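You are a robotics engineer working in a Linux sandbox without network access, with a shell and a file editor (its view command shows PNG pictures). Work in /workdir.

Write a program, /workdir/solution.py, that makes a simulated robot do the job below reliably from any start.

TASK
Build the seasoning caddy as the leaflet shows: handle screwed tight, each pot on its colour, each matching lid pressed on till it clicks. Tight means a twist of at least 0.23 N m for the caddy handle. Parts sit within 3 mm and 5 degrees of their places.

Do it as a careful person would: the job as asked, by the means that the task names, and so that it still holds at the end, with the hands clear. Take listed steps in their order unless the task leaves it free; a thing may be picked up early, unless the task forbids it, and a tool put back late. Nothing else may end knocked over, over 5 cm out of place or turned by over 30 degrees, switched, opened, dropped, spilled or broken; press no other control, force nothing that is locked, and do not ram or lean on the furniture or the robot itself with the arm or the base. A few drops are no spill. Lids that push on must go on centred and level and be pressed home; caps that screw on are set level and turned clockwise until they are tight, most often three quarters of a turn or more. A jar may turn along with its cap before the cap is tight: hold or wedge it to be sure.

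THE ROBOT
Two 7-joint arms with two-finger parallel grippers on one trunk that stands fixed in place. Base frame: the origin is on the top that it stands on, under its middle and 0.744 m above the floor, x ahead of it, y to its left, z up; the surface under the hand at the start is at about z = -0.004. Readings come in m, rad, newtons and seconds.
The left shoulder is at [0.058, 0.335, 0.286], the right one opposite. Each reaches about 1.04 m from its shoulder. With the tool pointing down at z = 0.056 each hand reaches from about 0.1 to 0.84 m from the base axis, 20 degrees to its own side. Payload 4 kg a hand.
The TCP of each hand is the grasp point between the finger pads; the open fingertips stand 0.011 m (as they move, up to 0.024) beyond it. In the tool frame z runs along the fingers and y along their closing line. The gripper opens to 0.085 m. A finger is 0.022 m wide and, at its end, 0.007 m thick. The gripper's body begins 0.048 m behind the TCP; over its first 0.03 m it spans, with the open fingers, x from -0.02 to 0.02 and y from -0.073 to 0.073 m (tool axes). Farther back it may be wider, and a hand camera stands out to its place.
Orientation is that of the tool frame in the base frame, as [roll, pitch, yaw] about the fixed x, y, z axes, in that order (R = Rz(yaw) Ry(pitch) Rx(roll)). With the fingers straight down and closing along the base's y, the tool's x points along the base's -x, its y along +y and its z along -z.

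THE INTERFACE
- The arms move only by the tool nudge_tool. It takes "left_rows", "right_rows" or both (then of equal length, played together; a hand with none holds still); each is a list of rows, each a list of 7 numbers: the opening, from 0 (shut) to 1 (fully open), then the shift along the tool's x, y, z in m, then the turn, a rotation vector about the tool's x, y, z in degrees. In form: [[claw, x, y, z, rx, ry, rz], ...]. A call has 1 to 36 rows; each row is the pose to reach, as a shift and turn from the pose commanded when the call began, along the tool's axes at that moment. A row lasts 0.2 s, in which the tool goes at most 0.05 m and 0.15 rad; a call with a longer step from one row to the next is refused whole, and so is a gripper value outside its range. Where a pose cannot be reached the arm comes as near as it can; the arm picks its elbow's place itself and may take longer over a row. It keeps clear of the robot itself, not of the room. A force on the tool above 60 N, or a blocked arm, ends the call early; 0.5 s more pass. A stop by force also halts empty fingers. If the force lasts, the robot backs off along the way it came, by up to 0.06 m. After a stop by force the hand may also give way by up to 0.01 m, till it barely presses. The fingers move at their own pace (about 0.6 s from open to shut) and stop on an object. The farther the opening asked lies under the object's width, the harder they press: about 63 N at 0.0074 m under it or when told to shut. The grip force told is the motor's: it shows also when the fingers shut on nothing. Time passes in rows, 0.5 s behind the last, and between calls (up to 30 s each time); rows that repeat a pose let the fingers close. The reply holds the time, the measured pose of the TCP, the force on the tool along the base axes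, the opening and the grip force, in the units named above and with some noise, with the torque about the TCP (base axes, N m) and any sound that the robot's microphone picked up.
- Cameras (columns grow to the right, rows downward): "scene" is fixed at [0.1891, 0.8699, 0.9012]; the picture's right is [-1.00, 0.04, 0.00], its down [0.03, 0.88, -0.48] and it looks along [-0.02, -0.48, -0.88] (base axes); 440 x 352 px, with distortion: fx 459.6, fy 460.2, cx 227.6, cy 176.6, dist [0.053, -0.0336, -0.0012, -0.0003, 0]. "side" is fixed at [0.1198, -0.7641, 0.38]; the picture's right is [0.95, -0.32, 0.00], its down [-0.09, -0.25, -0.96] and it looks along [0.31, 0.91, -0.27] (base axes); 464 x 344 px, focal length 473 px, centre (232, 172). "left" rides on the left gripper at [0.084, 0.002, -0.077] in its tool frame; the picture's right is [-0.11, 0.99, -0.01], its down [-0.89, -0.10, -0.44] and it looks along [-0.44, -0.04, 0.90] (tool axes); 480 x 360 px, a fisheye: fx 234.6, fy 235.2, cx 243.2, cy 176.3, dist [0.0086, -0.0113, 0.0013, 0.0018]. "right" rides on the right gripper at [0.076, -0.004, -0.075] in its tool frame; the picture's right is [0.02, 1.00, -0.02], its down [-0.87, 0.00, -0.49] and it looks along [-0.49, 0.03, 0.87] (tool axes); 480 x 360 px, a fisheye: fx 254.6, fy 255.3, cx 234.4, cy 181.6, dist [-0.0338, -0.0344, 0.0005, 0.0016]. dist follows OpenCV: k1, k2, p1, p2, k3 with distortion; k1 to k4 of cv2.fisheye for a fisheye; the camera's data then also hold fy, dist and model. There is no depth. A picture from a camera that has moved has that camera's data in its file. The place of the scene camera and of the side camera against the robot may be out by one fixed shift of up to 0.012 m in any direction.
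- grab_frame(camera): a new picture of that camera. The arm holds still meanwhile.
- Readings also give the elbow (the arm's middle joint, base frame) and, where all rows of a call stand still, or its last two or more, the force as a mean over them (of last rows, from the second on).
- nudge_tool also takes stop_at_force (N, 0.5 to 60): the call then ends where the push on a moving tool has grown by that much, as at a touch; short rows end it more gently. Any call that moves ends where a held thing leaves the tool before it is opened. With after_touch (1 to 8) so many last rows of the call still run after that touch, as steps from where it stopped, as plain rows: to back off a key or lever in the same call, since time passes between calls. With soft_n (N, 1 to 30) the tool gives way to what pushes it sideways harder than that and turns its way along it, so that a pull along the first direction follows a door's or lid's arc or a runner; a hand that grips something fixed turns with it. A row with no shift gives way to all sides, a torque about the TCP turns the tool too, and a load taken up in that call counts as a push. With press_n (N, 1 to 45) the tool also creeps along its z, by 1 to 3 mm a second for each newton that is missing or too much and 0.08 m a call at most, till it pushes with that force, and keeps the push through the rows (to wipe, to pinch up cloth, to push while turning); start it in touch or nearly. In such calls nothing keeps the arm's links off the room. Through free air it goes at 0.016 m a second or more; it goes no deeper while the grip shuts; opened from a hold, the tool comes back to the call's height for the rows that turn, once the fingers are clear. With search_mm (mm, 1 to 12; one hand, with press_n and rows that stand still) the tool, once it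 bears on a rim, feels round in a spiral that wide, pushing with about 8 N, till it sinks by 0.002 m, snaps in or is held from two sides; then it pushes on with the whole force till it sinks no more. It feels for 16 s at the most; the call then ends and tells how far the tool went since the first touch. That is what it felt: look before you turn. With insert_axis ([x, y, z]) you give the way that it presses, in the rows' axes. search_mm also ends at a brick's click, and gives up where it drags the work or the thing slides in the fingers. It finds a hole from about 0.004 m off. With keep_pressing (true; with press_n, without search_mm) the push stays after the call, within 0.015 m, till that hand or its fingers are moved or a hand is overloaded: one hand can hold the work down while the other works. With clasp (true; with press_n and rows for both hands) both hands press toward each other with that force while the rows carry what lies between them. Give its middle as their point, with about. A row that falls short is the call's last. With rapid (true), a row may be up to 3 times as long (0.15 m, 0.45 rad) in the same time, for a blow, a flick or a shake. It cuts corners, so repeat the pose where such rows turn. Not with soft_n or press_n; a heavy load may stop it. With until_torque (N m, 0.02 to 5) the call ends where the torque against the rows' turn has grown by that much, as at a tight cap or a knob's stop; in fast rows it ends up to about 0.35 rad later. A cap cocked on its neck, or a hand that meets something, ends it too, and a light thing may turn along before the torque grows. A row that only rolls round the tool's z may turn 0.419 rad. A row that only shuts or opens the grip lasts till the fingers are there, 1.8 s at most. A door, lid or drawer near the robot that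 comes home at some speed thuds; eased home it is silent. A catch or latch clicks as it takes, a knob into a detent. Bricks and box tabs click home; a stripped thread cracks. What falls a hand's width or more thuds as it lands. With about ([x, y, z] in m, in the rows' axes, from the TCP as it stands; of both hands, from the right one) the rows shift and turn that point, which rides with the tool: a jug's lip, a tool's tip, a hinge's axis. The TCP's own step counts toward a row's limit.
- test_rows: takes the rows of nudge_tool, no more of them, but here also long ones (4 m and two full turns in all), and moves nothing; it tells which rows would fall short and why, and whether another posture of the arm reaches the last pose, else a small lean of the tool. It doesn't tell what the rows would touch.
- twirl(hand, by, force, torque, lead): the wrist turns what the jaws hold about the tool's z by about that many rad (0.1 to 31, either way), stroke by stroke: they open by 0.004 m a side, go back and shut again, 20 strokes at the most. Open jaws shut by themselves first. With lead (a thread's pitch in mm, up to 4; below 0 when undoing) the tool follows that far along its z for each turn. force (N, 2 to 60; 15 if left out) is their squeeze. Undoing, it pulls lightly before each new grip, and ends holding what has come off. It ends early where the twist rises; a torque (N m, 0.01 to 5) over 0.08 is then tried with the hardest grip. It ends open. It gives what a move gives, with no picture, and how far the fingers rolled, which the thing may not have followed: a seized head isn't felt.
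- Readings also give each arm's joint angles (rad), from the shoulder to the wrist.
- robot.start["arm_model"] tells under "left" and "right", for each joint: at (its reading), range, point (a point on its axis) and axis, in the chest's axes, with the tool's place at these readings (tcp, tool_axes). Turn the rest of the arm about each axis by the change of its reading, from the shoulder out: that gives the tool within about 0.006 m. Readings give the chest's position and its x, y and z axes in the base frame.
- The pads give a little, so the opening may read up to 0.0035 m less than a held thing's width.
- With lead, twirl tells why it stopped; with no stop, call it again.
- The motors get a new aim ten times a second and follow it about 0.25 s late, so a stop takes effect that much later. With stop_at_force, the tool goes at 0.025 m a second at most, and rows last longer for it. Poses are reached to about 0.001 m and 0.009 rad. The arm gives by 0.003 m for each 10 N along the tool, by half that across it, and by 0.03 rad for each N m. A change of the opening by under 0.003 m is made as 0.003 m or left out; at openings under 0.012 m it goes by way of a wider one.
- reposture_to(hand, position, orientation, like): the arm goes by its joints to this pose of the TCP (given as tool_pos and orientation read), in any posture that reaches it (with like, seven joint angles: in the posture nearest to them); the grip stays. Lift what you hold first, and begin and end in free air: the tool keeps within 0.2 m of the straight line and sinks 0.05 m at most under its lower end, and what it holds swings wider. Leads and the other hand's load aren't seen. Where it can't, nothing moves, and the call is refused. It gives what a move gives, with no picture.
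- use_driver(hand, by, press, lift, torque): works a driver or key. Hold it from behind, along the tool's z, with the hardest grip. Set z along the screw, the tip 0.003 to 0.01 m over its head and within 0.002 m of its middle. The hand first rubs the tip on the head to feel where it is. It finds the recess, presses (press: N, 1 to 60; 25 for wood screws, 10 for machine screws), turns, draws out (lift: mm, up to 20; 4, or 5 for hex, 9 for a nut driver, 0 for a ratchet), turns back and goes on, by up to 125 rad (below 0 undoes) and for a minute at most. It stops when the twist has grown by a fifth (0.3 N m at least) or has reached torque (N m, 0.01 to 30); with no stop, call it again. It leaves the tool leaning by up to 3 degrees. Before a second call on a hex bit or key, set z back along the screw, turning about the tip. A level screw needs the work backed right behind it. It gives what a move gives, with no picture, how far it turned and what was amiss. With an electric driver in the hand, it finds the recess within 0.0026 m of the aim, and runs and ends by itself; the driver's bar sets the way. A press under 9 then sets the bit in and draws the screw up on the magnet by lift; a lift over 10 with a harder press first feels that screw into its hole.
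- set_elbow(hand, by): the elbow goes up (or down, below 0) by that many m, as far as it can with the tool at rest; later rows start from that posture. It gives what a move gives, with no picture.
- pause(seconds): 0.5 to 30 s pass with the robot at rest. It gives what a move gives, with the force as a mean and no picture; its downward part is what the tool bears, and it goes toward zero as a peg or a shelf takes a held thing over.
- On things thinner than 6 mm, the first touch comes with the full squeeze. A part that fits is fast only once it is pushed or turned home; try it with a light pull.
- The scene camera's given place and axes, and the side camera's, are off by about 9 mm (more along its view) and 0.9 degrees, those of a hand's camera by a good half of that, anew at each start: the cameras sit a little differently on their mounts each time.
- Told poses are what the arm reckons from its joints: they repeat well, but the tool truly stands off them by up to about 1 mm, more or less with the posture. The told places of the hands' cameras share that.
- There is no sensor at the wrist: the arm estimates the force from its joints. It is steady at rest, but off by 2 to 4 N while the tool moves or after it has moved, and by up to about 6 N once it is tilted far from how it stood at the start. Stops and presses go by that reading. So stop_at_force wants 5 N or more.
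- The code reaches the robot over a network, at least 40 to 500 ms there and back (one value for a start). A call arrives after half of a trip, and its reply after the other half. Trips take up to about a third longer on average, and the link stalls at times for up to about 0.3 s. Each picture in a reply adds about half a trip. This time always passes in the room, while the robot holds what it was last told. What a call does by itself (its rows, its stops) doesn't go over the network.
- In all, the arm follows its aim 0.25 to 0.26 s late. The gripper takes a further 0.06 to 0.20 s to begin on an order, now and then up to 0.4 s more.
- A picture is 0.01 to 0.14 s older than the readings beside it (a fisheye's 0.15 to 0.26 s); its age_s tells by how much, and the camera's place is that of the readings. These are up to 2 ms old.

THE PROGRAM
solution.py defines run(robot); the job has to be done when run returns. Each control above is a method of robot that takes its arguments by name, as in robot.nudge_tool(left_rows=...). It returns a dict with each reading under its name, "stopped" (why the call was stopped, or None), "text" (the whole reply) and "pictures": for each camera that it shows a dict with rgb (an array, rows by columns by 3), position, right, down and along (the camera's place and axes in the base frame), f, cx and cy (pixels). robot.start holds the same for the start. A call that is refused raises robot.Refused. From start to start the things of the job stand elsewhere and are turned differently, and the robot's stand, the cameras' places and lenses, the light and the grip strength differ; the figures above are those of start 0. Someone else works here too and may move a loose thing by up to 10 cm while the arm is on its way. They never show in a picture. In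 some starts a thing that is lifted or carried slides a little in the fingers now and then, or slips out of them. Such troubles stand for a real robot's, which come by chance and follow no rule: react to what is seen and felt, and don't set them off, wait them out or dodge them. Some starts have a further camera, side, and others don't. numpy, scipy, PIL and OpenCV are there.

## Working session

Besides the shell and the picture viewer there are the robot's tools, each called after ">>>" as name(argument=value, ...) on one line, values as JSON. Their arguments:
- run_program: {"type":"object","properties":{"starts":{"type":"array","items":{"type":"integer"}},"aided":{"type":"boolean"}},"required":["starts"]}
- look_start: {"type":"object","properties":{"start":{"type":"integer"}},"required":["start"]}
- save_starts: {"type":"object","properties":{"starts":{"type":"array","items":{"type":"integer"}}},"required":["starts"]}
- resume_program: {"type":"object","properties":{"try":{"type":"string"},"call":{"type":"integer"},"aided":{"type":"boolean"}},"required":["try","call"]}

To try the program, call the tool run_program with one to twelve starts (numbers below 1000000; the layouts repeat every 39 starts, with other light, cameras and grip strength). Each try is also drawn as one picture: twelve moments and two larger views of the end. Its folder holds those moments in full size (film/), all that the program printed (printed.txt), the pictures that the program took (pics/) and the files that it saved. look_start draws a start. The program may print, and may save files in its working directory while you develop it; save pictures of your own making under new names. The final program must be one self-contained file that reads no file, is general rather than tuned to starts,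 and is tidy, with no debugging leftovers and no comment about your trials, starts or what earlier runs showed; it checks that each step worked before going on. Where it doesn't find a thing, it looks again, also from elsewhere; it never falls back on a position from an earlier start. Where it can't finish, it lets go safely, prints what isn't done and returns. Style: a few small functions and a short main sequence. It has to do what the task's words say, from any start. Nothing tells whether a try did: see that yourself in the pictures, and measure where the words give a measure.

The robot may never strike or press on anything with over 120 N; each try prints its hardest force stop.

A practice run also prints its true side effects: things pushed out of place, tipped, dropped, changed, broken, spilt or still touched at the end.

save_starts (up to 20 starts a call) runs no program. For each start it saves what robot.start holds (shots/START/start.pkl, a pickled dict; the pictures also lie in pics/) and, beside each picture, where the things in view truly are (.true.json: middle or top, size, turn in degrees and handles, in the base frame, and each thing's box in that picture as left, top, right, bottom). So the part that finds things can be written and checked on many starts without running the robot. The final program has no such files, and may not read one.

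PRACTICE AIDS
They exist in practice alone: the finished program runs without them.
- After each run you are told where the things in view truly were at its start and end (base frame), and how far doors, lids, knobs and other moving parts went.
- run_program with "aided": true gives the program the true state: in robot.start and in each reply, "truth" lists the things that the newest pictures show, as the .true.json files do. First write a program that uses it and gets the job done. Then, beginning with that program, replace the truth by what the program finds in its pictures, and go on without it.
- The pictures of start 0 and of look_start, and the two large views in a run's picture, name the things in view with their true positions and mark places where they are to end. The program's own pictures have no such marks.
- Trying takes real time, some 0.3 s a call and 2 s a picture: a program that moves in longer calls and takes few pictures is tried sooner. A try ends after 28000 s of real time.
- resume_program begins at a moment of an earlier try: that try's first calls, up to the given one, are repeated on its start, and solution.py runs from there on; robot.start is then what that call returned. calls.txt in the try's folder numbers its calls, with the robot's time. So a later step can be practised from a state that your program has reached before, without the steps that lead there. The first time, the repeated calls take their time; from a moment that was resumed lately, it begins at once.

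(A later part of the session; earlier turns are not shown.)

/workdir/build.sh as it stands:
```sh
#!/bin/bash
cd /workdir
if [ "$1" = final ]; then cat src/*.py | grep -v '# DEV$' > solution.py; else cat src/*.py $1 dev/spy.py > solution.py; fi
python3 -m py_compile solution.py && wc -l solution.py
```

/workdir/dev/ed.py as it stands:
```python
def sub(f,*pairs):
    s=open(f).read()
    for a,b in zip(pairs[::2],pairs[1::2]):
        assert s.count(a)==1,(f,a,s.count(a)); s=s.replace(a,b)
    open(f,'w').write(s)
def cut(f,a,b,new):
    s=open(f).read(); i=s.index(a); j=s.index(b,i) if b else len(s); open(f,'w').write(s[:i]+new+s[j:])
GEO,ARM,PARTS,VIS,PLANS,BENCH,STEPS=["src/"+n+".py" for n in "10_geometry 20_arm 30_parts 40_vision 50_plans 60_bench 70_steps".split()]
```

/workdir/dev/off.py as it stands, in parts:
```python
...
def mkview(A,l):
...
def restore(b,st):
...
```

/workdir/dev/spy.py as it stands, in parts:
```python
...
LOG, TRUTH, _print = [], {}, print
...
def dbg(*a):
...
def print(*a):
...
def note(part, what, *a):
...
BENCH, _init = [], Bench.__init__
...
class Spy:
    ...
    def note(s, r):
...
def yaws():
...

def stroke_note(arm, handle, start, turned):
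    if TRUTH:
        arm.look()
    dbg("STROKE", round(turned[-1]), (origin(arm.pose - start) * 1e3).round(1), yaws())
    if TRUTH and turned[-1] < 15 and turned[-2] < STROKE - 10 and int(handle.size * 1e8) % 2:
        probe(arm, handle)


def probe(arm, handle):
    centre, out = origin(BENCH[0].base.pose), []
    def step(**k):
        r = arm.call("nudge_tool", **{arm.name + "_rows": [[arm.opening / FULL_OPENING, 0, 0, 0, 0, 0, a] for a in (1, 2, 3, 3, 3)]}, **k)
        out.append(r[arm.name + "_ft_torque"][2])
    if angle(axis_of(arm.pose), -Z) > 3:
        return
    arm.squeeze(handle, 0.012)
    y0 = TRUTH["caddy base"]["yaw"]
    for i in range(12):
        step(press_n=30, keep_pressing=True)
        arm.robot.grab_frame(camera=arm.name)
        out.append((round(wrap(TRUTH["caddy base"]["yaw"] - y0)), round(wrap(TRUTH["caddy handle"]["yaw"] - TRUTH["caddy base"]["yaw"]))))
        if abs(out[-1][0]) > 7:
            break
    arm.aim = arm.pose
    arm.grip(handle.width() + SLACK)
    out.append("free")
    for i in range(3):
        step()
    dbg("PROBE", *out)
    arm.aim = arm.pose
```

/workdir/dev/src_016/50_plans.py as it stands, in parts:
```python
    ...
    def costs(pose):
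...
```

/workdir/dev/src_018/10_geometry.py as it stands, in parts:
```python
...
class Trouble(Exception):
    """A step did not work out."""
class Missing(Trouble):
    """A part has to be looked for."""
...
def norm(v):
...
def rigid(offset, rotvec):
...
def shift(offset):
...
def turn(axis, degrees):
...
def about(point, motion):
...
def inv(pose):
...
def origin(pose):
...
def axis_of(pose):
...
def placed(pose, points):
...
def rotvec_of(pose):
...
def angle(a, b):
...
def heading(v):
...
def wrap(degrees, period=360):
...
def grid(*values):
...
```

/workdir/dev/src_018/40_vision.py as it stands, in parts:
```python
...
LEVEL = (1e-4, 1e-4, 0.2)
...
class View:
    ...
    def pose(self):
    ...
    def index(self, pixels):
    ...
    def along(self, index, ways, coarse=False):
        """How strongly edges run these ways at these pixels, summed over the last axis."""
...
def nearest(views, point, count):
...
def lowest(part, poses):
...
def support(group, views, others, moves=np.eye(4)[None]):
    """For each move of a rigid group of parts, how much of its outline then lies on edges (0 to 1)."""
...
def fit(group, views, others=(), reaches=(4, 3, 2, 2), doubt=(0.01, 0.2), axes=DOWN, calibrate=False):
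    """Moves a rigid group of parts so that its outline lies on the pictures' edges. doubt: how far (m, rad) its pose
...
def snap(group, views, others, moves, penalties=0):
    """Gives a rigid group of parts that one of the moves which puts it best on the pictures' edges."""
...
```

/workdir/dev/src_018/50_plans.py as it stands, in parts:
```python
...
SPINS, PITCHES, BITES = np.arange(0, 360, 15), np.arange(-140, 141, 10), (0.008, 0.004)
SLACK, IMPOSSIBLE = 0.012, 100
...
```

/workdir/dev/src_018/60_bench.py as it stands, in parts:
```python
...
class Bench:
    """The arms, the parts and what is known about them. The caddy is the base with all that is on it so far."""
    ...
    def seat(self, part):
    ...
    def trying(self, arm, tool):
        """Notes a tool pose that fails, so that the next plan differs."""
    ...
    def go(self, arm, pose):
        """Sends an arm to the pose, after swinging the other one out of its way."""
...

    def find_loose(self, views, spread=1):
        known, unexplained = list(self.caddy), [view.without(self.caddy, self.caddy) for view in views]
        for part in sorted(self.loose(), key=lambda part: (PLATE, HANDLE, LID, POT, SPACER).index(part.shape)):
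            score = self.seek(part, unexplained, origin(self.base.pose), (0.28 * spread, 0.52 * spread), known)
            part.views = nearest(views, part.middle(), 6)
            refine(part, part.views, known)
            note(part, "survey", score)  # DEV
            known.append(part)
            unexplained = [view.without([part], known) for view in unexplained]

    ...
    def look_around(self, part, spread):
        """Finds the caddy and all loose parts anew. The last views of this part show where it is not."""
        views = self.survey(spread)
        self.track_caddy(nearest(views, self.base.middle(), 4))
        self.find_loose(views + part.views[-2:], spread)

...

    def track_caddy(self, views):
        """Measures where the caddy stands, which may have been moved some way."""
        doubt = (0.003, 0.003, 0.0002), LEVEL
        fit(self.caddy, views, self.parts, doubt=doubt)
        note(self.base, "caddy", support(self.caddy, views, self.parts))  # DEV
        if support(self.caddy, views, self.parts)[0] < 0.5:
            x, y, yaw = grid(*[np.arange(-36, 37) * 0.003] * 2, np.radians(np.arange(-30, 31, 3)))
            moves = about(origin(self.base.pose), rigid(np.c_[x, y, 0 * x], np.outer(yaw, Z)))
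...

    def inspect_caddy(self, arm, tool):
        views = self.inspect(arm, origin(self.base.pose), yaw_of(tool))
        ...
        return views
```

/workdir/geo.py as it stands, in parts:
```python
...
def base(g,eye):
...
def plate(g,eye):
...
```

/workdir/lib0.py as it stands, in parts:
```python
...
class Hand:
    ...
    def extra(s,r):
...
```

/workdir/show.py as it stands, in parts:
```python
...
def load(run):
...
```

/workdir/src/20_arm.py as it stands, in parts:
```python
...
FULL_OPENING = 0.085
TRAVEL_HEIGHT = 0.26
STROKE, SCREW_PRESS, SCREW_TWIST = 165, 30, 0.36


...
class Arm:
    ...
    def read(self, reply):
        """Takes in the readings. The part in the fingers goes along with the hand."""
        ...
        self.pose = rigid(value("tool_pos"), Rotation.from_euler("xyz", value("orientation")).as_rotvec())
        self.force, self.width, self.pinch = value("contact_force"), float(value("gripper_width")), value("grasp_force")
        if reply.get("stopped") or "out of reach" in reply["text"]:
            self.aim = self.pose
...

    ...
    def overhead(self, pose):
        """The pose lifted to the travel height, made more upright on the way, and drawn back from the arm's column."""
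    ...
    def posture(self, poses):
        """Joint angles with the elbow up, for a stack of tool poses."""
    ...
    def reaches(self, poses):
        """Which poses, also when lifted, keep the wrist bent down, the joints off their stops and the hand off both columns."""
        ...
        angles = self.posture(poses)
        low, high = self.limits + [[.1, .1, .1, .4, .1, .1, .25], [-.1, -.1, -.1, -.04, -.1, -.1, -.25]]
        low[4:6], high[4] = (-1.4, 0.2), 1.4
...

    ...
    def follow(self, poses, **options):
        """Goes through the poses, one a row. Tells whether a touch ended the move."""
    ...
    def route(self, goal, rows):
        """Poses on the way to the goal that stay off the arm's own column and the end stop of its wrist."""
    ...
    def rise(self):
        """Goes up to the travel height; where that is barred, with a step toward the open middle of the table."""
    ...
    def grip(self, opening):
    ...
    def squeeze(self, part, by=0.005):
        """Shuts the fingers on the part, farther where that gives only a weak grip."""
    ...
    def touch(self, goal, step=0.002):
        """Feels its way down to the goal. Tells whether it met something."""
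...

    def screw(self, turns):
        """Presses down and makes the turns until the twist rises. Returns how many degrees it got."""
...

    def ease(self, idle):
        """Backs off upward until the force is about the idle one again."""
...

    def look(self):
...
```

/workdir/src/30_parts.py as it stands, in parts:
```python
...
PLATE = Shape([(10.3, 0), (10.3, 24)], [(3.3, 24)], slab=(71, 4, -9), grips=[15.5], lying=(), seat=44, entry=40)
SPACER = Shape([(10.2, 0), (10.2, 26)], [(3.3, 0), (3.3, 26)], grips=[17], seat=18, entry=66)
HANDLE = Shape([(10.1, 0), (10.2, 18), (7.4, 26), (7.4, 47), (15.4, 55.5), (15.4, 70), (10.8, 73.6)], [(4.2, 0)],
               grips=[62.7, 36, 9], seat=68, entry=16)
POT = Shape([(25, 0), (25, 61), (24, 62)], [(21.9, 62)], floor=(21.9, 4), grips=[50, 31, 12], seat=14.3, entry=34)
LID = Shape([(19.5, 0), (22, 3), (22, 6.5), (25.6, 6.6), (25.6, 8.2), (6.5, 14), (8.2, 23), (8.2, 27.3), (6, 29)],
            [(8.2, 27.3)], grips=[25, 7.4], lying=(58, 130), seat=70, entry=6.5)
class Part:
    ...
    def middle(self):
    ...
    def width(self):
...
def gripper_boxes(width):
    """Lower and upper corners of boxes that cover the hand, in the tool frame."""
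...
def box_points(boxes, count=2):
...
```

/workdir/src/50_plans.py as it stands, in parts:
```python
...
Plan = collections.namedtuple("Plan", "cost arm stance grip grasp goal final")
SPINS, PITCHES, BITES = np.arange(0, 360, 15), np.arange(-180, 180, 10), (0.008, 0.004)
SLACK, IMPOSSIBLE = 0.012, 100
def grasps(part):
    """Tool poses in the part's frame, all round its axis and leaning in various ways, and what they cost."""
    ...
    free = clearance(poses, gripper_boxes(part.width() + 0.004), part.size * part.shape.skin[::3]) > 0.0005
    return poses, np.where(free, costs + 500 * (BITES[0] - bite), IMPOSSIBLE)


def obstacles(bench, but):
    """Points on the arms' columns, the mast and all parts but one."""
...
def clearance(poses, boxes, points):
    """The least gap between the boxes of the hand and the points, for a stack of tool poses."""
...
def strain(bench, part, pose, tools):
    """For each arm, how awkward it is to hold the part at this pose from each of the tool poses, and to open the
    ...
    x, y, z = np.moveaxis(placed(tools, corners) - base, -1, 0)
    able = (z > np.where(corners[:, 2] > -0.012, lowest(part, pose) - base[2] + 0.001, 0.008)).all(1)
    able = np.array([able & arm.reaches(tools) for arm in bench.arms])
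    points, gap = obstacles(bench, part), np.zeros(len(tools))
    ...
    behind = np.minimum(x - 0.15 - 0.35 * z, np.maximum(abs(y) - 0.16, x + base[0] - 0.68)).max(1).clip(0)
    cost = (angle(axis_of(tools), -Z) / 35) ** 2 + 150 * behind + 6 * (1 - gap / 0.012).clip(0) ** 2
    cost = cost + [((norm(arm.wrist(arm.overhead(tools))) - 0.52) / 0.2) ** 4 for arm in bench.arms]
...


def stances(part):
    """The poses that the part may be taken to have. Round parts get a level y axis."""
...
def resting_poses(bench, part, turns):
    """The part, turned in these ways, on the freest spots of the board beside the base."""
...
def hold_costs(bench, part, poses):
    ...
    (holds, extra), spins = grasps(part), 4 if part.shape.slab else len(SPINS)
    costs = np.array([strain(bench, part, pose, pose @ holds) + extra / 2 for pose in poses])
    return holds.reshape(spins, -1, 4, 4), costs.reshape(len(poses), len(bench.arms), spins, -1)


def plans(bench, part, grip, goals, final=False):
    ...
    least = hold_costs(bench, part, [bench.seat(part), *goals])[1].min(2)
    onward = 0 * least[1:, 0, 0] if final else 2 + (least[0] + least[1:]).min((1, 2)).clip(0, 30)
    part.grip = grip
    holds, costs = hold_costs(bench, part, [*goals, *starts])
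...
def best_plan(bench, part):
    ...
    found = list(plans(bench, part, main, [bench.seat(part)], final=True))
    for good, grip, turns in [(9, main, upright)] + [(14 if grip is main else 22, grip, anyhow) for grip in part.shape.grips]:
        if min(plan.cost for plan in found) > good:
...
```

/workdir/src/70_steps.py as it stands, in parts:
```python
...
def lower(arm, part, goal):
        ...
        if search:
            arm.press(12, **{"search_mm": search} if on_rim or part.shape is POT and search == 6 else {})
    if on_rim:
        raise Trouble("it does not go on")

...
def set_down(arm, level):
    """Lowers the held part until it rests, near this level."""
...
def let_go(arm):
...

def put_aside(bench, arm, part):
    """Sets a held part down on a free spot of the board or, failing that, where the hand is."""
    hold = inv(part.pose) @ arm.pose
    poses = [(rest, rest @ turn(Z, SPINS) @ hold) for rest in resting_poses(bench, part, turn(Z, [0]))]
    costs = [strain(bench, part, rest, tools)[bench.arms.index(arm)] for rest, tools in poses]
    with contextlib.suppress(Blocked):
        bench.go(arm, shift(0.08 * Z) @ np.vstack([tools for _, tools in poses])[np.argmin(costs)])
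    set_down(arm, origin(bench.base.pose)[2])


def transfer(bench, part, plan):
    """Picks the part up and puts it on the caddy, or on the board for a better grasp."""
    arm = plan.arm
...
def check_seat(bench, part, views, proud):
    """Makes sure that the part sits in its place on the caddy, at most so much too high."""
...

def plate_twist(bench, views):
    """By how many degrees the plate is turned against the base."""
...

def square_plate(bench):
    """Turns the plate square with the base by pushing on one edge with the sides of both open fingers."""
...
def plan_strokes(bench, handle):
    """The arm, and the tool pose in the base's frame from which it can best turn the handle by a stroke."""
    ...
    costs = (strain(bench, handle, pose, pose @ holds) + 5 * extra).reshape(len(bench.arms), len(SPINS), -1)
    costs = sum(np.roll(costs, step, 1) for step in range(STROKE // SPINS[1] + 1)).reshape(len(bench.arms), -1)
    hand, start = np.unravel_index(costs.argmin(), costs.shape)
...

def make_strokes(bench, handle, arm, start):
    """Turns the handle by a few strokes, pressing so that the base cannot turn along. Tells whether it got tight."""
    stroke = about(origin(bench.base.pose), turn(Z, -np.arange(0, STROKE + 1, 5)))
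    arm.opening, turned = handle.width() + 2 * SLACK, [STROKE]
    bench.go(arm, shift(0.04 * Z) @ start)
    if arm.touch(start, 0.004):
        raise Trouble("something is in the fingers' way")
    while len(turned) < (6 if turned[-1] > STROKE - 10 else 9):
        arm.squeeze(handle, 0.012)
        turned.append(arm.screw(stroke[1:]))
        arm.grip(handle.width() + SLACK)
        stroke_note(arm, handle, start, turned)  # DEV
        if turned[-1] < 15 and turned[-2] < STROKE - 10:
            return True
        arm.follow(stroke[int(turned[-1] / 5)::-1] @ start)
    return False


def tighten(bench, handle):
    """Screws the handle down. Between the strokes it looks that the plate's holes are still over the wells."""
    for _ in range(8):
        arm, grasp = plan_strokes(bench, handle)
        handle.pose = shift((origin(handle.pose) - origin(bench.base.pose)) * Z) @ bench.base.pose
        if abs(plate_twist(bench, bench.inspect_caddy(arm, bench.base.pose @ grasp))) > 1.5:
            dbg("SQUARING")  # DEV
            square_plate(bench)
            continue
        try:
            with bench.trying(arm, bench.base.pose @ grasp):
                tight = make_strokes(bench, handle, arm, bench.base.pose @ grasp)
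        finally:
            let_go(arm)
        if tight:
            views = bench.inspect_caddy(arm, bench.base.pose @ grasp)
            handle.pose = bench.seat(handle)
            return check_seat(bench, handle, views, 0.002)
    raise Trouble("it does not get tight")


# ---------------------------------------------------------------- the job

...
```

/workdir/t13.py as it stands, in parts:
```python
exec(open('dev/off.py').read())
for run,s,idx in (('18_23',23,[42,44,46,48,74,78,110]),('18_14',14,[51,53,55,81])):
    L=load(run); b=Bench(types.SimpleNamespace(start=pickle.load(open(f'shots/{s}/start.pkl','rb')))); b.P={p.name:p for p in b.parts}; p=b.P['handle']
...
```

```bash
cd /workdir && cat > t14.py <<'E'
exec(open('dev/off.py').read())
L=load('18_23'); b=Bench(types.SimpleNamespace(start=pickle.load(open(f'shots/23/start.pkl','rb')))); b.P={p.name:p for p in b.parts}; p=b.P['handle']
restore(b,L[44]['states'][-1][2]); p.pose=stances(p)[0]; a=b.arms[1]; print(a.shoulder*1e3,a.upper,a.fore,a.hand,origin(b.base.pose)*1e3,lowest(p,p.pose)*1e3)
SPINS=np.arange(0,360,5); PITCHES=np.arange(-180,180,5)
for g in p.shape.grips:
    p.grip=g; h,e=grasps(p); t=p.pose@h; q=a.posture(t); qo=a.posture(a.overhead(t))
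    sweep = np.array([gripper_boxes(p.width()), gripper_boxes(p.width() + SLACK)]); boxes=np.stack([sweep.min((0, 2)), sweep.max((0, 2))], 1)
    c=box_points(boxes).reshape(-1,3); z=placed(t,c)[...,2]; tip=(z[:,c[:,2]>-.012].min(1)-lowest(p,p.pose))*1e3; body=(z[:,c[:,2]<=-.012].min(1)-origin(b.base.pose)[2])*1e3
    r=norm(placed(t,np.outer([-0.05, -0.15, -a.hand], Z))[...,:2]-a.shoulder[:2])
    ok=np.where((e<50)&(tip>0)&(q[:,3]<2.53)&(q[:,5]<2.04)&(body>-5))[0]
    gap=clearance(t[ok],boxes,obstacles(b,p))*1e3; print(g,len(ok),(gap>-2).sum(),(a.reaches(t[ok])&(gap>-2)).sum())
    for j in np.argsort(-gap)[:8]:
        i=ok[j]; print('  ',f'tilt{angle(axis_of(t[i]),-Z):.0f} ytilt{90-angle(t[i,:3,1],Z):.0f} e{e[i]:.1f} tip{tip[i]:.1f} body{body[i]:.0f} gap{gap[j]:.1f}',q[i],r[i],a.reaches(t[i:i+1]))
E
python3 t14.py; grep -A8 "approach handle pic235" runs/018_start23/dbg.txt | cut -c1-250
```

```text
[  60.  -330.   285.9] 0.42084292794343114 0.3144754680416264 0.30950051696241154 [ 300.78 -228.25    8.87] [-1.75]
Grip(height=62.7, width=np.float64(30.8), endwise=False) 34 1 0
   tilt60 ytilt0 e7.2 tip1.1 body0 gap-1.8 [-1.25  1.07  0.    2.23 -0.18  0.89 -3.11] [0.1  0.19 0.32] [False]
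   tilt50 ytilt-5 e8.8 tip1.3 body8 gap-2.6 [-1.16  0.94  0.    2.34 -0.19  0.74  3.06] [0.1  0.18 0.3 ] [False]
   tilt55 ytilt0 e7.0 tip1.0 body7 gap-2.8 [-1.24  1.01  0.    2.29 -0.19  0.8  -3.1 ] [0.1  0.18 0.31] [False]
   tilt40 ytilt5 e8.2 tip2.1 body-0 gap-3.2 [-1.11  0.81  0.    2.48 -0.23  0.55 -0.08] [0.1  0.16 0.26] [ True]
   tilt60 ytilt5 e9.2 tip0.7 body-0 gap-3.5 [-1.3   1.07  0.    2.22 -0.18  0.9  -3.01] [0.11 0.19 0.32] [False]
   tilt55 ytilt-5 e9.0 tip0.9 body4 gap-3.5 [-1.18  1.    0.    2.28 -0.17  0.83  3.06] [0.11 0.18 0.31] [False]
   tilt40 ytilt0 e8.2 tip4.5 body2 gap-3.6 [-1.2   0.81  0.    2.5  -0.26  0.53  0.07] [0.09 0.15 0.25] [False]
   tilt60 ytilt-5 e9.2 tip0.7 body-0 gap-3.7 [-1.2   1.07  0.    2.21 -0.16  0.92  3.07] [0.11 0.19 0.33] [False]
Grip(height=36, width=np.float64(14.8), endwise=False) 10 6 1
   tilt31 ytilt10 e7.8 tip0.1 body14 gap3.7 [-0.98  0.71  0.    2.52 -0.15  0.46 -0.31] [0.11 0.16 0.25] [False]
   tilt35 ytilt5 e8.0 tip1.2 body10 gap3.7 [-1.11  0.75  0.    2.48 -0.19  0.53 -0.12] [0.11 0.17 0.26] [ True]
   tilt35 ytilt0 e8.0 tip3.0 body12 gap3.5 [-1.21  0.75  0.    2.5  -0.24  0.51  0.04] [0.11 0.16 0.25] [False]
   tilt35 ytilt-5 e8.0 tip1.2 body10 gap3.1 [-1.3   0.76  0.    2.51 -0.29  0.49  0.21] [0.11 0.16 0.25] [False]
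   tilt40 ytilt-5 e8.2 tip0.6 body13 gap1.0 [-1.14  0.81  0.    2.41 -0.17  0.63  3.03] [0.12 0.18 0.28] [False]
   tilt31 ytilt-10 e7.8 tip0.1 body14 gap-1.9 [-0.98  0.71  0.    2.52 -0.15  0.46  2.83] [0.11 0.16 0.25] [False]
   tilt40 ytilt5 e8.2 tip0.6 body-2 gap-3.5 [-1.14  0.81  0.    2.41 -0.17  0.63 -0.11] [0.12 0.18 0.28] [ True]
   tilt35 ytilt-5 e8.0 tip1.2 body16 gap-6.4 [-1.11  0.75  0.    2.48 -0.19  0.53  3.02] [0.11 0.17 0.26] [False]
Grip(height=9, width=np.float64(20.299999999999997), endwise=False) 6 4 1
   tilt30 ytilt0 e7.8 tip1.4 body20 gap9.0 [-1.21  0.7   0.    2.5  -0.22  0.47  0.02] [0.13 0.18 0.25] [False]
   tilt40 ytilt0 e8.2 tip0.3 body14 gap8.3 [-1.24  0.81  0.    2.35 -0.17  0.68 -3.14] [0.14 0.2  0.3 ] [False]
   tilt35 ytilt0 e8.0 tip0.8 body17 gap4.6 [-1.22  0.75  0.    2.42 -0.19  0.58 -3.13] [0.13 0.19 0.28] [False]
   tilt35 ytilt0 e8.0 tip0.8 body10 gap-0.3 [-1.22  0.75  0.    2.42 -0.19  0.58  0.01] [0.13 0.19 0.28] [ True]
   tilt30 ytilt0 e7.8 tip1.4 body20 gap-2.7 [-1.21  0.7   0.    2.5  -0.22  0.47 -3.12] [0.13 0.18 0.25] [False]
   tilt40 ytilt0 e8.2 tip0.3 body-2 gap-9.0 [-1.24  0.81  0.    2.35 -0.17  0.68  0.  ] [0.14 0.2  0.3 ] [ True]
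Grip(height=np.float64(36.8), width=np.float64(73.6), endwise=True) 9 0 0
   tilt35 ytilt-5 e7.0 tip1.8 body7 gap-3.6 [-0.18  0.77  0.    2.52  0.28  0.47  0.08] [0.1  0.16 0.25] [False]
   tilt40 ytilt-5 e7.0 tip1.6 body-4 gap-3.6 [-0.14  0.82  0.    2.45  0.24  0.57  0.08] [0.11 0.17 0.27] [ True]
   tilt45 ytilt5 e7.0 tip1.4 body11 gap-3.6 [-0.11  0.88  0.    2.38  0.22  0.67 -3.06] [0.11 0.18 0.29] [False]
   tilt40 ytilt5 e7.0 tip1.6 body13 gap-3.6 [-0.14  0.82  0.    2.45  0.24  0.57 -3.06] [0.11 0.17 0.27] [False]
   tilt50 ytilt5 e7.0 tip1.3 body8 gap-3.6 [-0.09  0.94  0.    2.31  0.2   0.76 -3.06] [0.11 0.19 0.3 ] [False]
   tilt55 ytilt5 e7.0 tip1.3 body5 gap-3.6 [-0.07  1.    0.    2.25  0.19  0.86 -3.06] [0.12 0.19 0.32] [False]
   tilt60 ytilt5 e7.0 tip1.3 body-1 gap-3.6 [-0.06  1.07  0.    2.18  0.18  0.95 -3.06] [0.12 0.2  0.34] [False]
   tilt35 ytilt5 e7.0 tip1.8 body16 gap-5.1 [-0.18  0.77  0.    2.52  0.28  0.47 -3.06] [0.1  0.16 0.25] [False]
* approach handle pic235 [ 0.1196 -0.3796  0.0111] tilt85.4 ERR[-0.4  0.4  0.1] tt84 0.61
   #1110 nudge r 1 t2672 p[0.1259, -0.4157, 0.0854] q[-1.19, 0.53, 0.04, 2.41, -0.16, 0.8, -0.02] F[0.0, 1.3, 0.4] T[-0.42, 0.24, 0.34] w0.0308 g0.1  
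   #1111 nudge r 15 t2676 p[0.1258, -0.4162, 0.0259] q[-1.21, 0.74, 0.02, 2.42, -0.21, 0.58, 0.03] F[0.7, 2.9, 0.0] T[-0.55, 0.17, 0.33] w0.0308 g0.0 {'stop_at_force': 8} 
   #1112 nudge r 1 t2677 p[0.1258, -0.4161, 0.0259] q[-1.21, 0.74, 0.02, 2.43, -0.21, 0.58, 0.03] F[0.9, 2.7, 0.0] T[-0.51, 0.18, 0.33] w0.0194 g41.7  
   #1113 nudge r 5 t2679 p[0.1257, -0.4155, 0.0651] q[-1.2, 0.6, 0.04, 2.42, -0.18, 0.72, 0.01] F[0.8, 2.8, -1.7] T[-0.37, -0.03, 0.12] w0.0194 g40.1  
   #1114 repos l 0 t2682 p[0.2335, 0.4953, 0.3257] q[-0.73, -0.16, 0.03, 1.94, 0.0, 1.36, -1.57] F[0.9, -1.1, -1.0] T[0.33, -0.12, -0.1] w0.0851 g0.0  
   #1115 nudge r 6 t2684 p[0.1566, -0.4566, 0.2599] q[-1.11, 0.17, 0.08, 2.03, -0.13, 1.53, -0.17] F[-0.1, 1.3, -0.1] T[-0.35, 0.17, 0.24] w0.0179 g33.9  
   #1116 repos r 0 t2687 p[0.2135, -0.3747, 0.2596] q[-0.72, -0.22, -0.0, 2.25, -0.22, 1.27, 0.56] F[0.5, -0.8, -0.9] T[-0.04, 0.22, 0.07] w0.0179 g34.6  
   #1117 repos r 0 t2691 p[0.2786, -0.2513, 0.2601] q[0.58, -0.19, -0.04, 2.21, 0.23, 1.07, 0.21] F[0.8, -0.3, -2.1] T[-0.17, 0.02, -0.12] w0.0179 g34.3  
```

```bash
cd /workdir && python3 - <<'E'
exec(open('dev/ed.py').read())
sub(PLANS,'(0.008, 0.004)','(0.008, 0.004, 0.0015)',
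'''    able = (z > np.where(corners[:, 2] > -0.012, lowest(part, pose) - base[2] + 0.001, 0.008)).all(1)
''','''    ground = lowest(part, pose) - base[2]
    able = (z > np.where(corners[:, 2] > -0.012, ground + 0.001, np.minimum(ground + 0.015, 0.008))).all(1)
''','costs + 500 * (BITES[0] - bite)','costs + 2 * (BITES[0] / bite - 1)',
'''    onward = 0 * least[1:, 0, 0] if final else 2 + (least[0] + least[1:]).min((1, 2)).clip(0, 30)
''','''    onward = (not final) * (2 + part.shape.grips.index(grip) + (least[0] + least[1:]).min((1, 2)).clip(0, 30))
''',
'''    costs = np.array([strain(bench, part, pose, pose @ holds) + extra / 2 for pose in poses])
''','''    costs, free = np.full((len(poses), len(bench.arms), len(holds)), 10.0 * IMPOSSIBLE), extra < IMPOSSIBLE
    costs[..., free] = [strain(bench, part, pose, pose @ holds[free]) + extra[free] / 2 for pose in poses]
''')
E
time python3 t13.py; python3 t12.py
```

```text
18_23 42 [1000. 1000.   13. 1002.] r35/32:31 Grip(height=9, width=np.float64(20.299999999999997), endwise=False) False 100.0 0.0009175073817680319
18_23 44 [1000. 1000.   13. 1002.] r35/32:30 Grip(height=9, width=np.float64(20.299999999999997), endwise=False) False 99.0 0.0009175073817680319
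18_23 46 [1000. 1000.   13. 1002.] r35/32:31 Grip(height=9, width=np.float64(20.299999999999997), endwise=False) False 99.0 0.0009175073817680319
18_23 48 [1000. 1000.   13. 1002.] r35/32:31 Grip(height=9, width=np.float64(20.299999999999997), endwise=False) False 99.0 0.0009175073817680319
18_23 74 [1000. 1000.   13. 1002.] r35/32:31 Grip(height=9, width=np.float64(20.299999999999997), endwise=False) False 99.0 0.0009175073817680319
18_23 78 [1000. 1000.   13. 1002.] r35/32:31 Grip(height=9, width=np.float64(20.299999999999997), endwise=False) False 100.0 0.0009175073817680319
18_23 110 [1000. 1000.   13. 1002.] r35/32:31 Grip(height=9, width=np.float64(20.299999999999997), endwise=False) False 100.0 0.0009175073817680319
18_14 51 [115.  11. 113.   5.] l7/2:19 Grip(height=np.float64(36.8), width=np.float64(73.6), endwise=True) False -174.0 0.0009458387203207805
18_14 53 [115.  13.  15.   5.] l6/2:19 Grip(height=np.float64(36.8), width=np.float64(73.6), endwise=True) False -174.0 0.0009458387203207805
18_14 55 [115.  13.  15.   5.] l6/2:19 Grip(height=np.float64(36.8), width=np.float64(73.6), endwise=True) False -174.0 0.0009458387203207805
18_14 81 [115.  14.  15.   5.] l6/2:19 Grip(height=np.float64(36.8), width=np.float64(73.6), endwise=True) False -174.0 0.0009458387203207805
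0.075 -40   --     --   1000g0 1000g0    9g2   --     --     --    118g2 1000g0 1000g0   --  
0.075 0   --     --   1000g0 1000g0    9g2   --     --     --    128g2 1000g0 1000g0   --  
0.075 40   --     --   1000g0 1000g0   11g2   --     --     --      9g2 1000g0 1000g0   --  
0.1 -40    2g0    2g0    3g0    4g3    4g3    5g2    5g2    5g2    4g3    4g3    2g0    2g0
0.1 0    3g0    7g0   12g0    5g3    5g1    7g2    5g0    8g1    9g1    6g3    2g0    5g0
0.1 40   13g0    3g0    2g0  141g3    5g3    8g1  121g1    5g2    5g1  131g3   10g0    7g0
0.13 -40    2g0    2g0    2g0    4g3    4g0    4g0    4g0    4g0    4g0    4g3    2g0    2g0
0.13 0    8g2    5g0    8g0    7g3    5g2    7g2    6g0    8g1    8g0    7g0    2g0    5g0
0.13 40    9g0    7g0    2g0    7g0    8g0    8g0  115g2    8g1    5g2    8g1    9g3    3g0
real	2m6.430s
user	2m3.088s
sys	0m3.316s
```

```bash
cd /workdir && python3 - <<'E'
exec(open('dev/ed.py').read())
sub(PLANS,'np.arange(-180, 180, 10)','np.arange(-180, 180, 5)')
sub(ARM,'-.1, -.04, -.1','-.1, -.02, -.1')
E
sed -i 's/\[42,44,46,48,74,78,110\]/[42,48,110]/; s/\[51,53,55,81\]/[51,81]/' t13.py; (time python3 t13.py) > o0.txt 2>&1 &
cd /workdir; timeout 560 python3 t6.py "range(39)" 0; cat o0.txt; sed -n 1,60p src/50_plans.py | head -30
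```

```text
0 * l l l26/75:11 l l l20/30:6 l20/20:5 l l l l 8
1  l l r28/55:6 l r l l l l l l 7
2 * r r l20/55:9 r r r r r r r r 8
3  l l l17/90:12 l l l l l l l l 8
4  l l l23/60:6 l l l l l l l l 7
5  l r l1/85:11 l r r l l l l r 9
6  r r r38/45:5 l l l l l r l l 8
7  r r r30/60:7 r r20/20:7 l r11/5:5 r r l r 7
8 * l37/50:9 r r17/65:7 l l l l l l l l 7
9  l l r28/60:9 l l l l l l l l15/15:5 8
10  l l r1/7:12>l48/40:5 l l l15/15:5 l l l l l30/30:10 16
11  r r r4/8:16>r48/40:5 r r l r r r r r 15
12  l l r l l l l l l l l 7
13  l r r11/3:17>l53/35:5 l l l l l l l r 15
14 * l l l21/70:10 l l l10/10:6 l l l l l 7
15  l r l43/55:7 r r l l r r l l 7
16 * l r l2/12:12>l48/40:5 l l30/30:7 l l l r l r 15
17  r r r37/45:5 r r l l r r r r 6
18  l l l27/75:11 l l l l0/0:6 l l l l 7
19  l l l23/80:12 l l l10/10:7 l l l l l 7
20  r r l23/60:6 l l l l r r l r 7
21 * l r r21/17:14>r38/50:6 r r51/40:9 l l r r r r 13
22  l l r18/65:7 l l25/25:5 l l l l l l 6
23  r r r39/45:8 r r45/45:9>r0/0:1 l l r r l r40/40:10>r0/0:1 10
24 * r26/65:15 r l33/50:5 l l l l l l r l 11
25 * r r r27/60:13 r r r r26/25:5 r r r r 7
26 * l l r33/65:9 l l l3/7:15>l64/25:8 l l l l l 14
27  l l l36/50:8 l l l5/5:5 l l l l l 7
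28  r r r33/50:8 r r l l r r r l 6
29 * r37/55:10 r r16/2:12>r53/35:5 l l l l l l r l 17
30  l r r17/75:9 r r l r5/5:7 r r r r 6
31 * l44/45:16 r r24/75:11 l l l l l l l l 12
32  r30/30:6 r r35/50:8 r r l r r r r r 6
33 * r r r35/50:8>l0/0:0 r l r r39/40:16 r r r r 15
34  l r l4/12:14>l38/50:6 l r l l r l r l 14
35  r r r27/22:14>r53/35:5 r r25/25:5 l l r r l r 14
36  l l r39/45:5 l l l l l l l l 6
37 * r r r23/65:8 r r r r22/25:5 r r l r 7
38  r r r17/65:8 r r l r r r r r 7
18_23 42 [1000.    8.    5. 1002.] r35/32:22 Grip(height=36, width=np.float64(14.8), endwise=False) False 100.0 0.0009175073817680319
18_23 48 [1000.    8.    5. 1002.] r35/32:22 Grip(height=36, width=np.float64(14.8), endwise=False) False 99.0 0.0009175073817680319
18_23 110 [1000.    8.    5. 1002.] r35/32:22 Grip(height=36, width=np.float64(14.8), endwise=False) False 100.0 0.0009175073817680319
18_14 51 [115.  10. 112.   5.] l7/2:19 Grip(height=np.float64(36.8), width=np.float64(73.6), endwise=True) False -174.0 0.0009458387203207805
18_14 81 [114.  13.  15.   5.] l6/2:19 Grip(height=np.float64(36.8), width=np.float64(73.6), endwise=True) False -174.0 0.0009458387203207805

real	1m10.864s
user	1m8.651s
sys	0m1.495s


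# ---------------------------------------------------------------- choosing how to hold a part

Plan = collections.namedtuple("Plan", "cost arm stance grip grasp goal final")
SPINS, PITCHES, BITES = np.arange(0, 360, 15), np.arange(-180, 180, 5), (0.008, 0.004, 0.0015)
SLACK, IMPOSSIBLE = 0.012, 100


def grasps(part):
    """Tool poses in the part's frame, all round its axis and leaning in various ways, and what they cost."""
    if part.grip.endwise:
        spin, side, aside, bite = grid(SPINS, (-90, 90), (-0.005, 0, 0.005), BITES)
        leans, costs = turn(X, side) @ shift(np.outer(aside, X)), 4 + 200 * abs(aside)
    else:
        spin, pitch, bite = grid(SPINS, PITCHES, BITES)
        leans, costs = turn(Y, pitch), abs(pitch) / 20
    poses = shift(part.size * part.grip.height * Z) @ turn(Z, spin) @ leans @ DOWN
    poses = poses @ shift(np.outer(bite - fingertip(part.width()), Z))
    free = clearance(poses, gripper_boxes(part.width() + 0.004), part.size * part.shape.skin[::3]) > 0.0005
    return poses, np.where(free, costs + 2 * (BITES[0] / bite - 1), IMPOSSIBLE)


def obstacles(bench, but):
    """Points on the arms' columns, the mast and all parts but one."""
    posts = [circle(55, arm.shoulder * (X + Y) / MM + height * Z) for arm in bench.arms for height in range(0, 400, 15)]
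    posts += [circle(62, height * Z) for height in range(0, 121, 15)]
    points = np.vstack([part.skin() for part in bench.parts if part is not but] + [joined(posts)[0][::5] * MM])
    return points[np.unique(np.int32(points // 0.005), axis=0, return_index=True)[1]]
```

```bash
cd /workdir && python3 - <<'E'
import re,glob,numpy as np
for d in sorted(glob.glob('runs/018_start*/dbg.txt')):
    L=[l for l in open(d) if l.startswith('   #')]; o=[]
    for a,b in zip(L,L[1:]):
        if 'until_torque' in b and 'stopped in' not in b:
            t=lambda l: eval(re.search(r'T(\[.*?\])',l)[1])[2]
            o.append((t(b),t(b)-t(a)))
    if o: print(d[9:17],np.round(np.array(o).T,2).tolist())
E
grep -h -B1 -A1 -E "press_n': (20|42|45)" runs/018_start{8,25}/dbg.txt | grep press_n | sed -E 's/q\[[^]]*\]//; s/.insert_axis[^]]*\]//' | cut -c1-220
```

```text
start0/d [[0.0, -0.03, -0.03, -0.13, -0.02, -0.06, 0.07], [-0.1, 0.11, 0.06, -0.13, 0.04, 0.11, 0.09]]
start10/ [[0.16, 0.09, 0.08, 0.03, 0.06, 0.11, 0.11, 0.02], [0.14, -0.08, 0.02, -0.2, -0.01, 0.13, 0.18, 0.14]]
start19/ [[0.09, 0.11, 0.06, 0.11, -0.13, 0.05, 0.19, 0.05], [-0.03, 0.23, -0.03, 0.22, -0.17, 0.08, 0.18, -0.01]]
start21/ [[-0.04, 0.08, 0.05, -0.08, 0.05, 0.05, 0.06, -0.05], [-0.05, 0.04, 0.14, -0.05, 0.08, 0.0, 0.03, -0.04]]
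start23/ [[0.27, 0.16, 0.26, 0.14, 0.07, 0.24, 0.15, 0.14, 0.07, 0.23], [0.07, -0.01, 0.2, 0.23, -0.13, 0.2, -0.02, 0.1, 0.06, 0.08]]
start25/ [[-0.04, 0.05, 0.03, -0.03, 0.11, -0.02, -0.08, 0.04, -0.03, 0.24], [-0.04, 0.14, 0.09, -0.11, -0.04, -0.1, -0.01, 0.01, 0.01, 0.12]]
start26/ [[-0.05, -0.09, -0.04, -0.04, -0.11, 0.16, 0.03], [0.07, -0.05, 0.09, 0.0, 0.0, 0.07, 0.12]]
start33/ [[0.07, -0.1, 0.02, 0.08, -0.02, -0.02, 0.04, 0.13, 0.08], [0.0, -0.27, 0.02, 0.07, -0.2, 0.26, 0.1, 0.14, -0.08]]
start37/ [[0.05, 0.01, 0.04, -0.06, -0.16, 0.05, 0.08, 0.05], [-0.03, 0.15, 0.07, 0.02, -0.13, 0.02, 0.21, 0.05]]
start8/d [[0.0, -0.05, -0.02, 0.02, -0.08, 0.03, 0.0, -0.09, -0.04], [-0.03, -0.1, 0.06, 0.03, 0.0, 0.01, 0.16, -0.02, 0.07]]
   #724 nudge l 10 t1439 p[0.3582, 0.1801, 0.1149]  F[-4.6, 2.1, 19.5] T[0.03, 0.02, -0.04] w0.0165 g19.4 {'press_n': 20, } 
   #769 nudge l 10 t1507 p[0.3873, 0.1144, 0.1145]  F[-3.3, 3.4, 19.3] T[-0.09, -0.01, 0.06] w0.0165 g19.9 {'press_n': 20, } 
   #824 nudge l 10 t1586 p[0.2945, 0.154, 0.1161]  F[-4.1, 4.0, 19.7] T[-0.08, 0.02, -0.05] w0.0165 g19.9 {'press_n': 20, } 
   #877 nudge r 10 t1674 p[0.3219, 0.0854, 0.1151]  F[-3.4, -7.9, 21.1] T[0.11, 0.28, -0.01] w0.0165 g19.9 {'press_n': 20, } 
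   #659 nudge r 10 t1342 p[0.315, -0.3813, 0.1231]  F[-0.6, -1.6, 18.6] T[0.41, 0.18, 0.16] w0.0181 g40.1 {'press_n': 20, } ['heard: snap']
   #709 nudge r 10 t1453 p[0.3109, -0.3016, 0.1254]  F[-1.8, -1.5, 17.6] T[0.1, 0.29, 0.01] w0.0181 g40.0 {'press_n': 20, } ['heard: snap']
   #756 nudge r 10 t1528 p[0.2387, -0.3093, 0.1195]  F[-2.2, -3.4, 19.5] T[0.36, 0.04, 0.09] w0.0181 g39.7 {'press_n': 20, } 
   #805 nudge r 10 t1624 p[0.2383, -0.3822, 0.1231]  F[-2.1, -2.7, 17.9] T[0.41, -0.29, 0.18] w0.0181 g39.7 {'press_n': 20, } 
```

```bash
cd /workdir && python3 - <<'E'
exec(open('dev/ed.py').read())
sub(ARM,'STROKE, SCREW_PRESS, SCREW_TWIST = 165, 30, 0.36\n','',
'''        self.force, self.width, self.pinch = value("contact_force"), float(value("gripper_width")), value("grasp_force")
''','''        self.force, self.twist = value("contact_force"), value("ft_torque")[2]
        self.width, self.pinch = float(value("gripper_width")), float(value("grasp_force"))
''')
cut(ARM,'    def screw','    def ease','''    def screw(self, turns, limit):
        """Presses down and makes the turns, or stops where the twist reaches the limit. Returns the twist at the end."""
        idle, pressing = self.force, self.pressing(min(max(0.5 * self.pinch, 16), 30))
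        self.follow([self.aim] * 6, **pressing)
        twist = limit if self.follow(turns @ self.aim, **pressing, until_torque=limit) else self.twist
        self.ease(idle)
        return twist

''')
sub(PLANS,'''    cost = (angle(axis_of(tools), -Z) / 35) ** 2 + 150 * behind''','''    tilt = angle(axis_of(tools), -Z)
    cost = (tilt / 35) ** 2 + (tilt / 60) ** 6 + 150 * behind''','14 if grip is main','13 if grip is main')
sub(BENCH,'''    def find_loose(self, views, spread=1):
''','''    def find_loose(self, views, spread=1, lost=None):
        """Finds the parts one by one, the plainest first, each among the edges that the earlier ones leave unexplained."""
''','key=lambda part: (PLATE, HANDLE, LID, POT, SPACER).index(part.shape))','key=lambda part: (part is lost, (PLATE, HANDLE, LID, POT, SPACER).index(part.shape)))',
'self.find_loose(views + part.views[-2:], spread)','self.find_loose(views + part.views[-2:], spread, part)')
cut(BENCH,'    def track_caddy','    def inspect_caddy','''    def plate_twist(self, views):
        """Measures by how many degrees the plate is turned against the base."""
        for slab in (self.plate, self.base):
            snap([slab], views, self.parts, about(origin(slab.pose), turn(Z, np.arange(-45, 45))))
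            fit([slab], views, self.parts, doubt=((0.001, 0.001, 0.0002), LEVEL))
            note(slab, "twist")  # DEV
        return wrap(heading(self.plate.pose[:3, 0]) - heading(self.base.pose[:3, 0]), 90)

    def track_caddy(self, views):
        """Measures where the caddy stands. Its plate may have been turned, or all of it moved some way."""
        found = []

        def fits():
            fit(self.caddy, views, self.parts, doubt=((0.003, 0.003, 0.0002), LEVEL))
            found.append((support(self.caddy, views, self.parts)[0], [part.pose for part in self.caddy]))
            note(self.base, "caddy" + " SOUGHT" * (len(found) > 1), found[-1][0])  # DEV
            return found[-1][0]

        if fits() < 0.7 and self.plate in self.caddy and len(views) > 1:
            self.plate_twist(views)
            fits()
        if max(score for score, _ in found) < 0.5:
            x, y, yaw = grid(*[np.arange(-36, 37) * 0.003] * 2, np.radians(np.arange(-30, 31, 3)))
            moves = about(origin(self.base.pose), rigid(np.c_[x, y, 0 * x], np.outer(yaw, Z)))
            snap(self.caddy, views, self.parts, moves, np.minimum(0.1, 10 * np.hypot(x, y) + 0.3 * abs(yaw)))
            fits()
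        score, poses = max(found, key=lambda pair: pair[0])
        for part, pose in zip(self.caddy, poses):
            part.pose = pose
        if score < 0.3:
            raise Missing("the caddy is not where it was")

''')
sub(STEPS,'if on_rim or part.shape is POT and search == 6 else','if on_rim or search == 6 else','''    if on_rim:
        raise Trouble("it does not go on")''','''    if on_rim or height > 0.02:
        raise Trouble("it does not go on")''')
cut(STEPS,'def put_aside','def transfer','''def put_aside(bench, arm, part):
    """Sets a held part down on a free spot of the board."""
    turns = np.array([np.eye(4), shift(-origin(part.pose)) @ part.pose])
    poses = [(rest, about(origin(rest), turn(Z, SPINS)) @ rest @ inv(part.pose) @ arm.pose) for rest in resting_poses(bench, part, turns)]
    costs = np.ravel([strain(bench, part, rest, tools)[bench.arms.index(arm)] for rest, tools in poses])
    for tool in np.vstack([tools for _, tools in poses])[np.argsort(costs)[:20:4]]:
        with contextlib.suppress(Blocked):
            bench.go(arm, shift(0.05 * Z) @ tool)
            return set_down(arm, origin(bench.base.pose)[2])


''')
cut(STEPS,'def plate_twist','def square_plate','''STROKE, LAST_BIT, SNUG, TIGHT = 160, 16, 0.36, 0.7


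''')
sub(STEPS,'range(STROKE // SPINS[1] + 1)','range(len(SPINS) // 2 + 1)')
cut(STEPS,'def make_strokes','# ---------------------------------------------------------------- the job','''def make_strokes(bench, handle, arm, start):
    """Turns the handle by a few strokes, pressing so that the base cannot turn along. Once it is snug, it gets a last
    slow bit. Tells whether the twist held through that."""
    turns = about(origin(bench.base.pose), turn(Z, -np.arange(181)))
    arm.opening = handle.width() + 2 * SLACK
    bench.go(arm, shift(0.04 * Z) @ start)
    if arm.touch(start, 0.004):
        raise Trouble("something is in the fingers' way")
    for _ in range(5):
        arm.squeeze(handle, 0.012)
        tight = arm.screw(turns[5:STROKE + 1:5], SNUG) >= SNUG and arm.screw(turns[1:LAST_BIT + 1], TIGHT) > SNUG
        turned = int(np.degrees(norm(rotvec_of(inv(start) @ arm.pose))))
        arm.grip(handle.width() + SLACK)
        stroke_note(arm, handle, start, turned, tight)  # DEV
        if tight:
            return True
        arm.follow(turns[:turned + 1:5][::-1] @ start)
    return False


def tighten(bench, handle):
    """Screws the handle down. Between the strokes it looks that the plate's holes are still over the wells."""
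    for _ in range(8):
        arm, grasp = plan_strokes(bench, handle)
        handle.pose = shift((origin(handle.pose) - origin(bench.base.pose)) * Z) @ bench.base.pose
        if abs(bench.plate_twist(bench.inspect_caddy(arm, bench.base.pose @ grasp))) > 1.5:
            dbg("SQUARING")  # DEV
            square_plate(bench)
            continue
        try:
            with bench.trying(arm, bench.base.pose @ grasp):
                if make_strokes(bench, handle, arm, bench.base.pose @ grasp):
                    break
        finally:
            let_go(arm)
    else:
        print("The handle's twist could not be felt.")
    views = bench.inspect_caddy(arm, bench.base.pose @ grasp)
    handle.pose = bench.seat(handle)
    check_seat(bench, handle, views, 0.002)


''')
cut('dev/spy.py','def stroke_note','def probe','''def stroke_note(arm, handle, start, turned, tight):
    if TRUTH and turned < 150:
        arm.look()
    dbg("STROKE", turned, tight, (origin(arm.pose - start) * 1e3).round(1), yaws() if turned < 150 else "")
    if TRUTH and tight and int(handle.size * 1e8) % 2:
        probe(arm, handle)


''')
sub('dev/spy.py','for i in range(12):','for i in range(3):')
E
cat > dev/clumsy.py <<'E'


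# ================================================================ development only: drop parts on purpose to practise recovery
_bring, _DROPPED = bring, set()


def bring(bench, part, plan):
    rng = np.random.default_rng(int(part.size * 1e9) + len(part.name) * 7 + ord(part.name[0]))
    if part.name not in _DROPPED and rng.uniform() < (0.6 if part.colour == "wood" else 0.4):
        _DROPPED.add(part.name)
        arm = plan.arm
        arm.rise()
        pose = arm.route(arm.overhead(plan.goal), 10)[rng.integers(0, 11)]
        bench.go(arm, pose)
        dbg("DROP", part.name, origin(pose).round(3))
        if part.shape is not PLATE:
            wob = rng.normal(0, 1, 2); wob *= 7 / norm(wob)
            arm.robot.nudge_tool(**{arm.name + "_rows": [[arm.opening / FULL_OPENING + 0.2 * (i > 0), 0, 0, 0, *(wob * (i + 1)).tolist(), 0] for i in range(3)]})
            arm.robot.nudge_tool(**{arm.name + "_rows": [[arm.opening / FULL_OPENING, 0, 0, 0, *(-wob * (i + 1)).tolist(), 0] for i in range(3)]})
        else:
            arm.robot.nudge_tool(**{arm.name + "_rows": [[arm.opening / FULL_OPENING + 0.2, 0, 0, 0, 0, 0, 0]]})
        arm.follow([arm.aim])
    return _bring(bench, part, plan)
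E
./build.sh dev/clumsy.py; sed -n '/^def put_aside/,/^def transfer/p' src/70_steps.py
```

```text
1506 solution.py
def put_aside(bench, arm, part):
    """Sets a held part down on a free spot of the board."""
    turns = np.array([np.eye(4), shift(-origin(part.pose)) @ part.pose])
    poses = [(rest, about(origin(rest), turn(Z, SPINS)) @ rest @ inv(part.pose) @ arm.pose) for rest in resting_poses(bench, part, turns)]
    costs = np.ravel([strain(bench, part, rest, tools)[bench.arms.index(arm)] for rest, tools in poses])
    for tool in np.vstack([tools for _, tools in poses])[np.argsort(costs)[:20:4]]:
        with contextlib.suppress(Blocked):
            bench.go(arm, shift(0.05 * Z) @ tool)
            return set_down(arm, origin(bench.base.pose)[2])


def transfer(bench, part, plan):
```

```bash
cd /workdir && python3 - <<'E'
exec(open('dev/ed.py').read())
cut(STEPS,'def put_aside','        with contextlib.suppress(Blocked):\n            bench.go(arm, shift(0.05','''def put_aside(bench, arm, part):
    """Sets a held part down on a free spot of the board, upright if it can."""
    rests = resting_poses(bench, part, np.array([np.eye(4), shift(-origin(part.pose)) @ part.pose]))
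    tools = [about(origin(rest), turn(Z, SPINS)) @ rest @ inv(part.pose) @ arm.pose for rest in rests]
    costs = [strain(bench, part, rest, some)[bench.arms.index(arm)] + min(angle(axis_of(rest), Z), 8)
             for rest, some in zip(rests, tools)]
    for tool in np.vstack(tools)[np.argsort(costs, None)[:20:4]]:
''')
sub('dev/clumsy.py','''        dbg("DROP"''','''        if rng.uniform() < 0.12:
            raise Trouble("(put aside for practice)")
        dbg("DROP"''')
E
./build.sh dev/clumsy.py; cat > t15.py <<'E'
exec(open('dev/off.py').read())
L=load('18_19'); b=Bench(types.SimpleNamespace(start=pickle.load(open(f'shots/19/start.pkl','rb')))); b.P={p.name:p for p in b.parts}; b.A={a.name:a for a in b.arms}; p=b.P['handle']
restore(b,L[46]['states'][-1][2]); v=mkview(b.A,L[46]); a=b.A['right']; a.load=p
b.go=lambda arm,pose: print(origin(pose),angle(axis_of(pose),-Z)); set_down=lambda *a: None
put_aside(b,a,p)
def note(p,*a): print(p.name,p.middle()*1e3,heading(p.pose[:3,0]),*a)
b.track_caddy([mkview(b.A,L[47])])
VS=[mkview(b.A,l) for l in L[48:72]]; b.track_caddy(nearest(VS,b.base.middle(),4))
E
python3 t15.py; grep -h "^\* caddy base" runs/018_start*/dbg.txt | awk '{print $NF}' | sort -n | awk '{a[NR]=$1} END {print a[int(NR*.02)],a[int(NR*.1)],a[int(NR*.25)],a[int(NR*.5)]}'
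```

```text
1509 solution.py
[0.25 0.08 0.12] 89.69171658859173
base [285.66 327.04  48.05] 16.78535185446489 caddy 0.22116634368896484
base [347.2  378.01  48.05] 42.20640397453254 caddy SOUGHT 0.1287571248554048
0.54 0.7 0.75 0.8Traceback (most recent call last):
  File "/workdir/t15.py", line 7, in <module>
    b.track_caddy([mkview(b.A,L[47])])
    ~~~~~~~~~~~~~^^^^^^^^^^^^^^^^^^^^^
  File "/workdir/src/60_bench.py", line 199, in track_caddy
    raise Missing("the caddy is not where it was")
Missing: the caddy is not where it was
```

```bash
cd /workdir && sed -i '/L\[47\]/d' t15.py && python3 t15.py
```

```text
[0.25 0.08 0.12] 89.69171658859173
base [285.44 327.72  48.11] 14.502642067112863 caddy 0.3467246532440186
plate [285.54 328.16  63.05] 3.2530744166372743 twist
base [285.36 327.72  48.27] 14.627424329838945 twist
base [285.36 327.68  48.55] 14.639874884404868 caddy SOUGHT 0.8104113054705095
```

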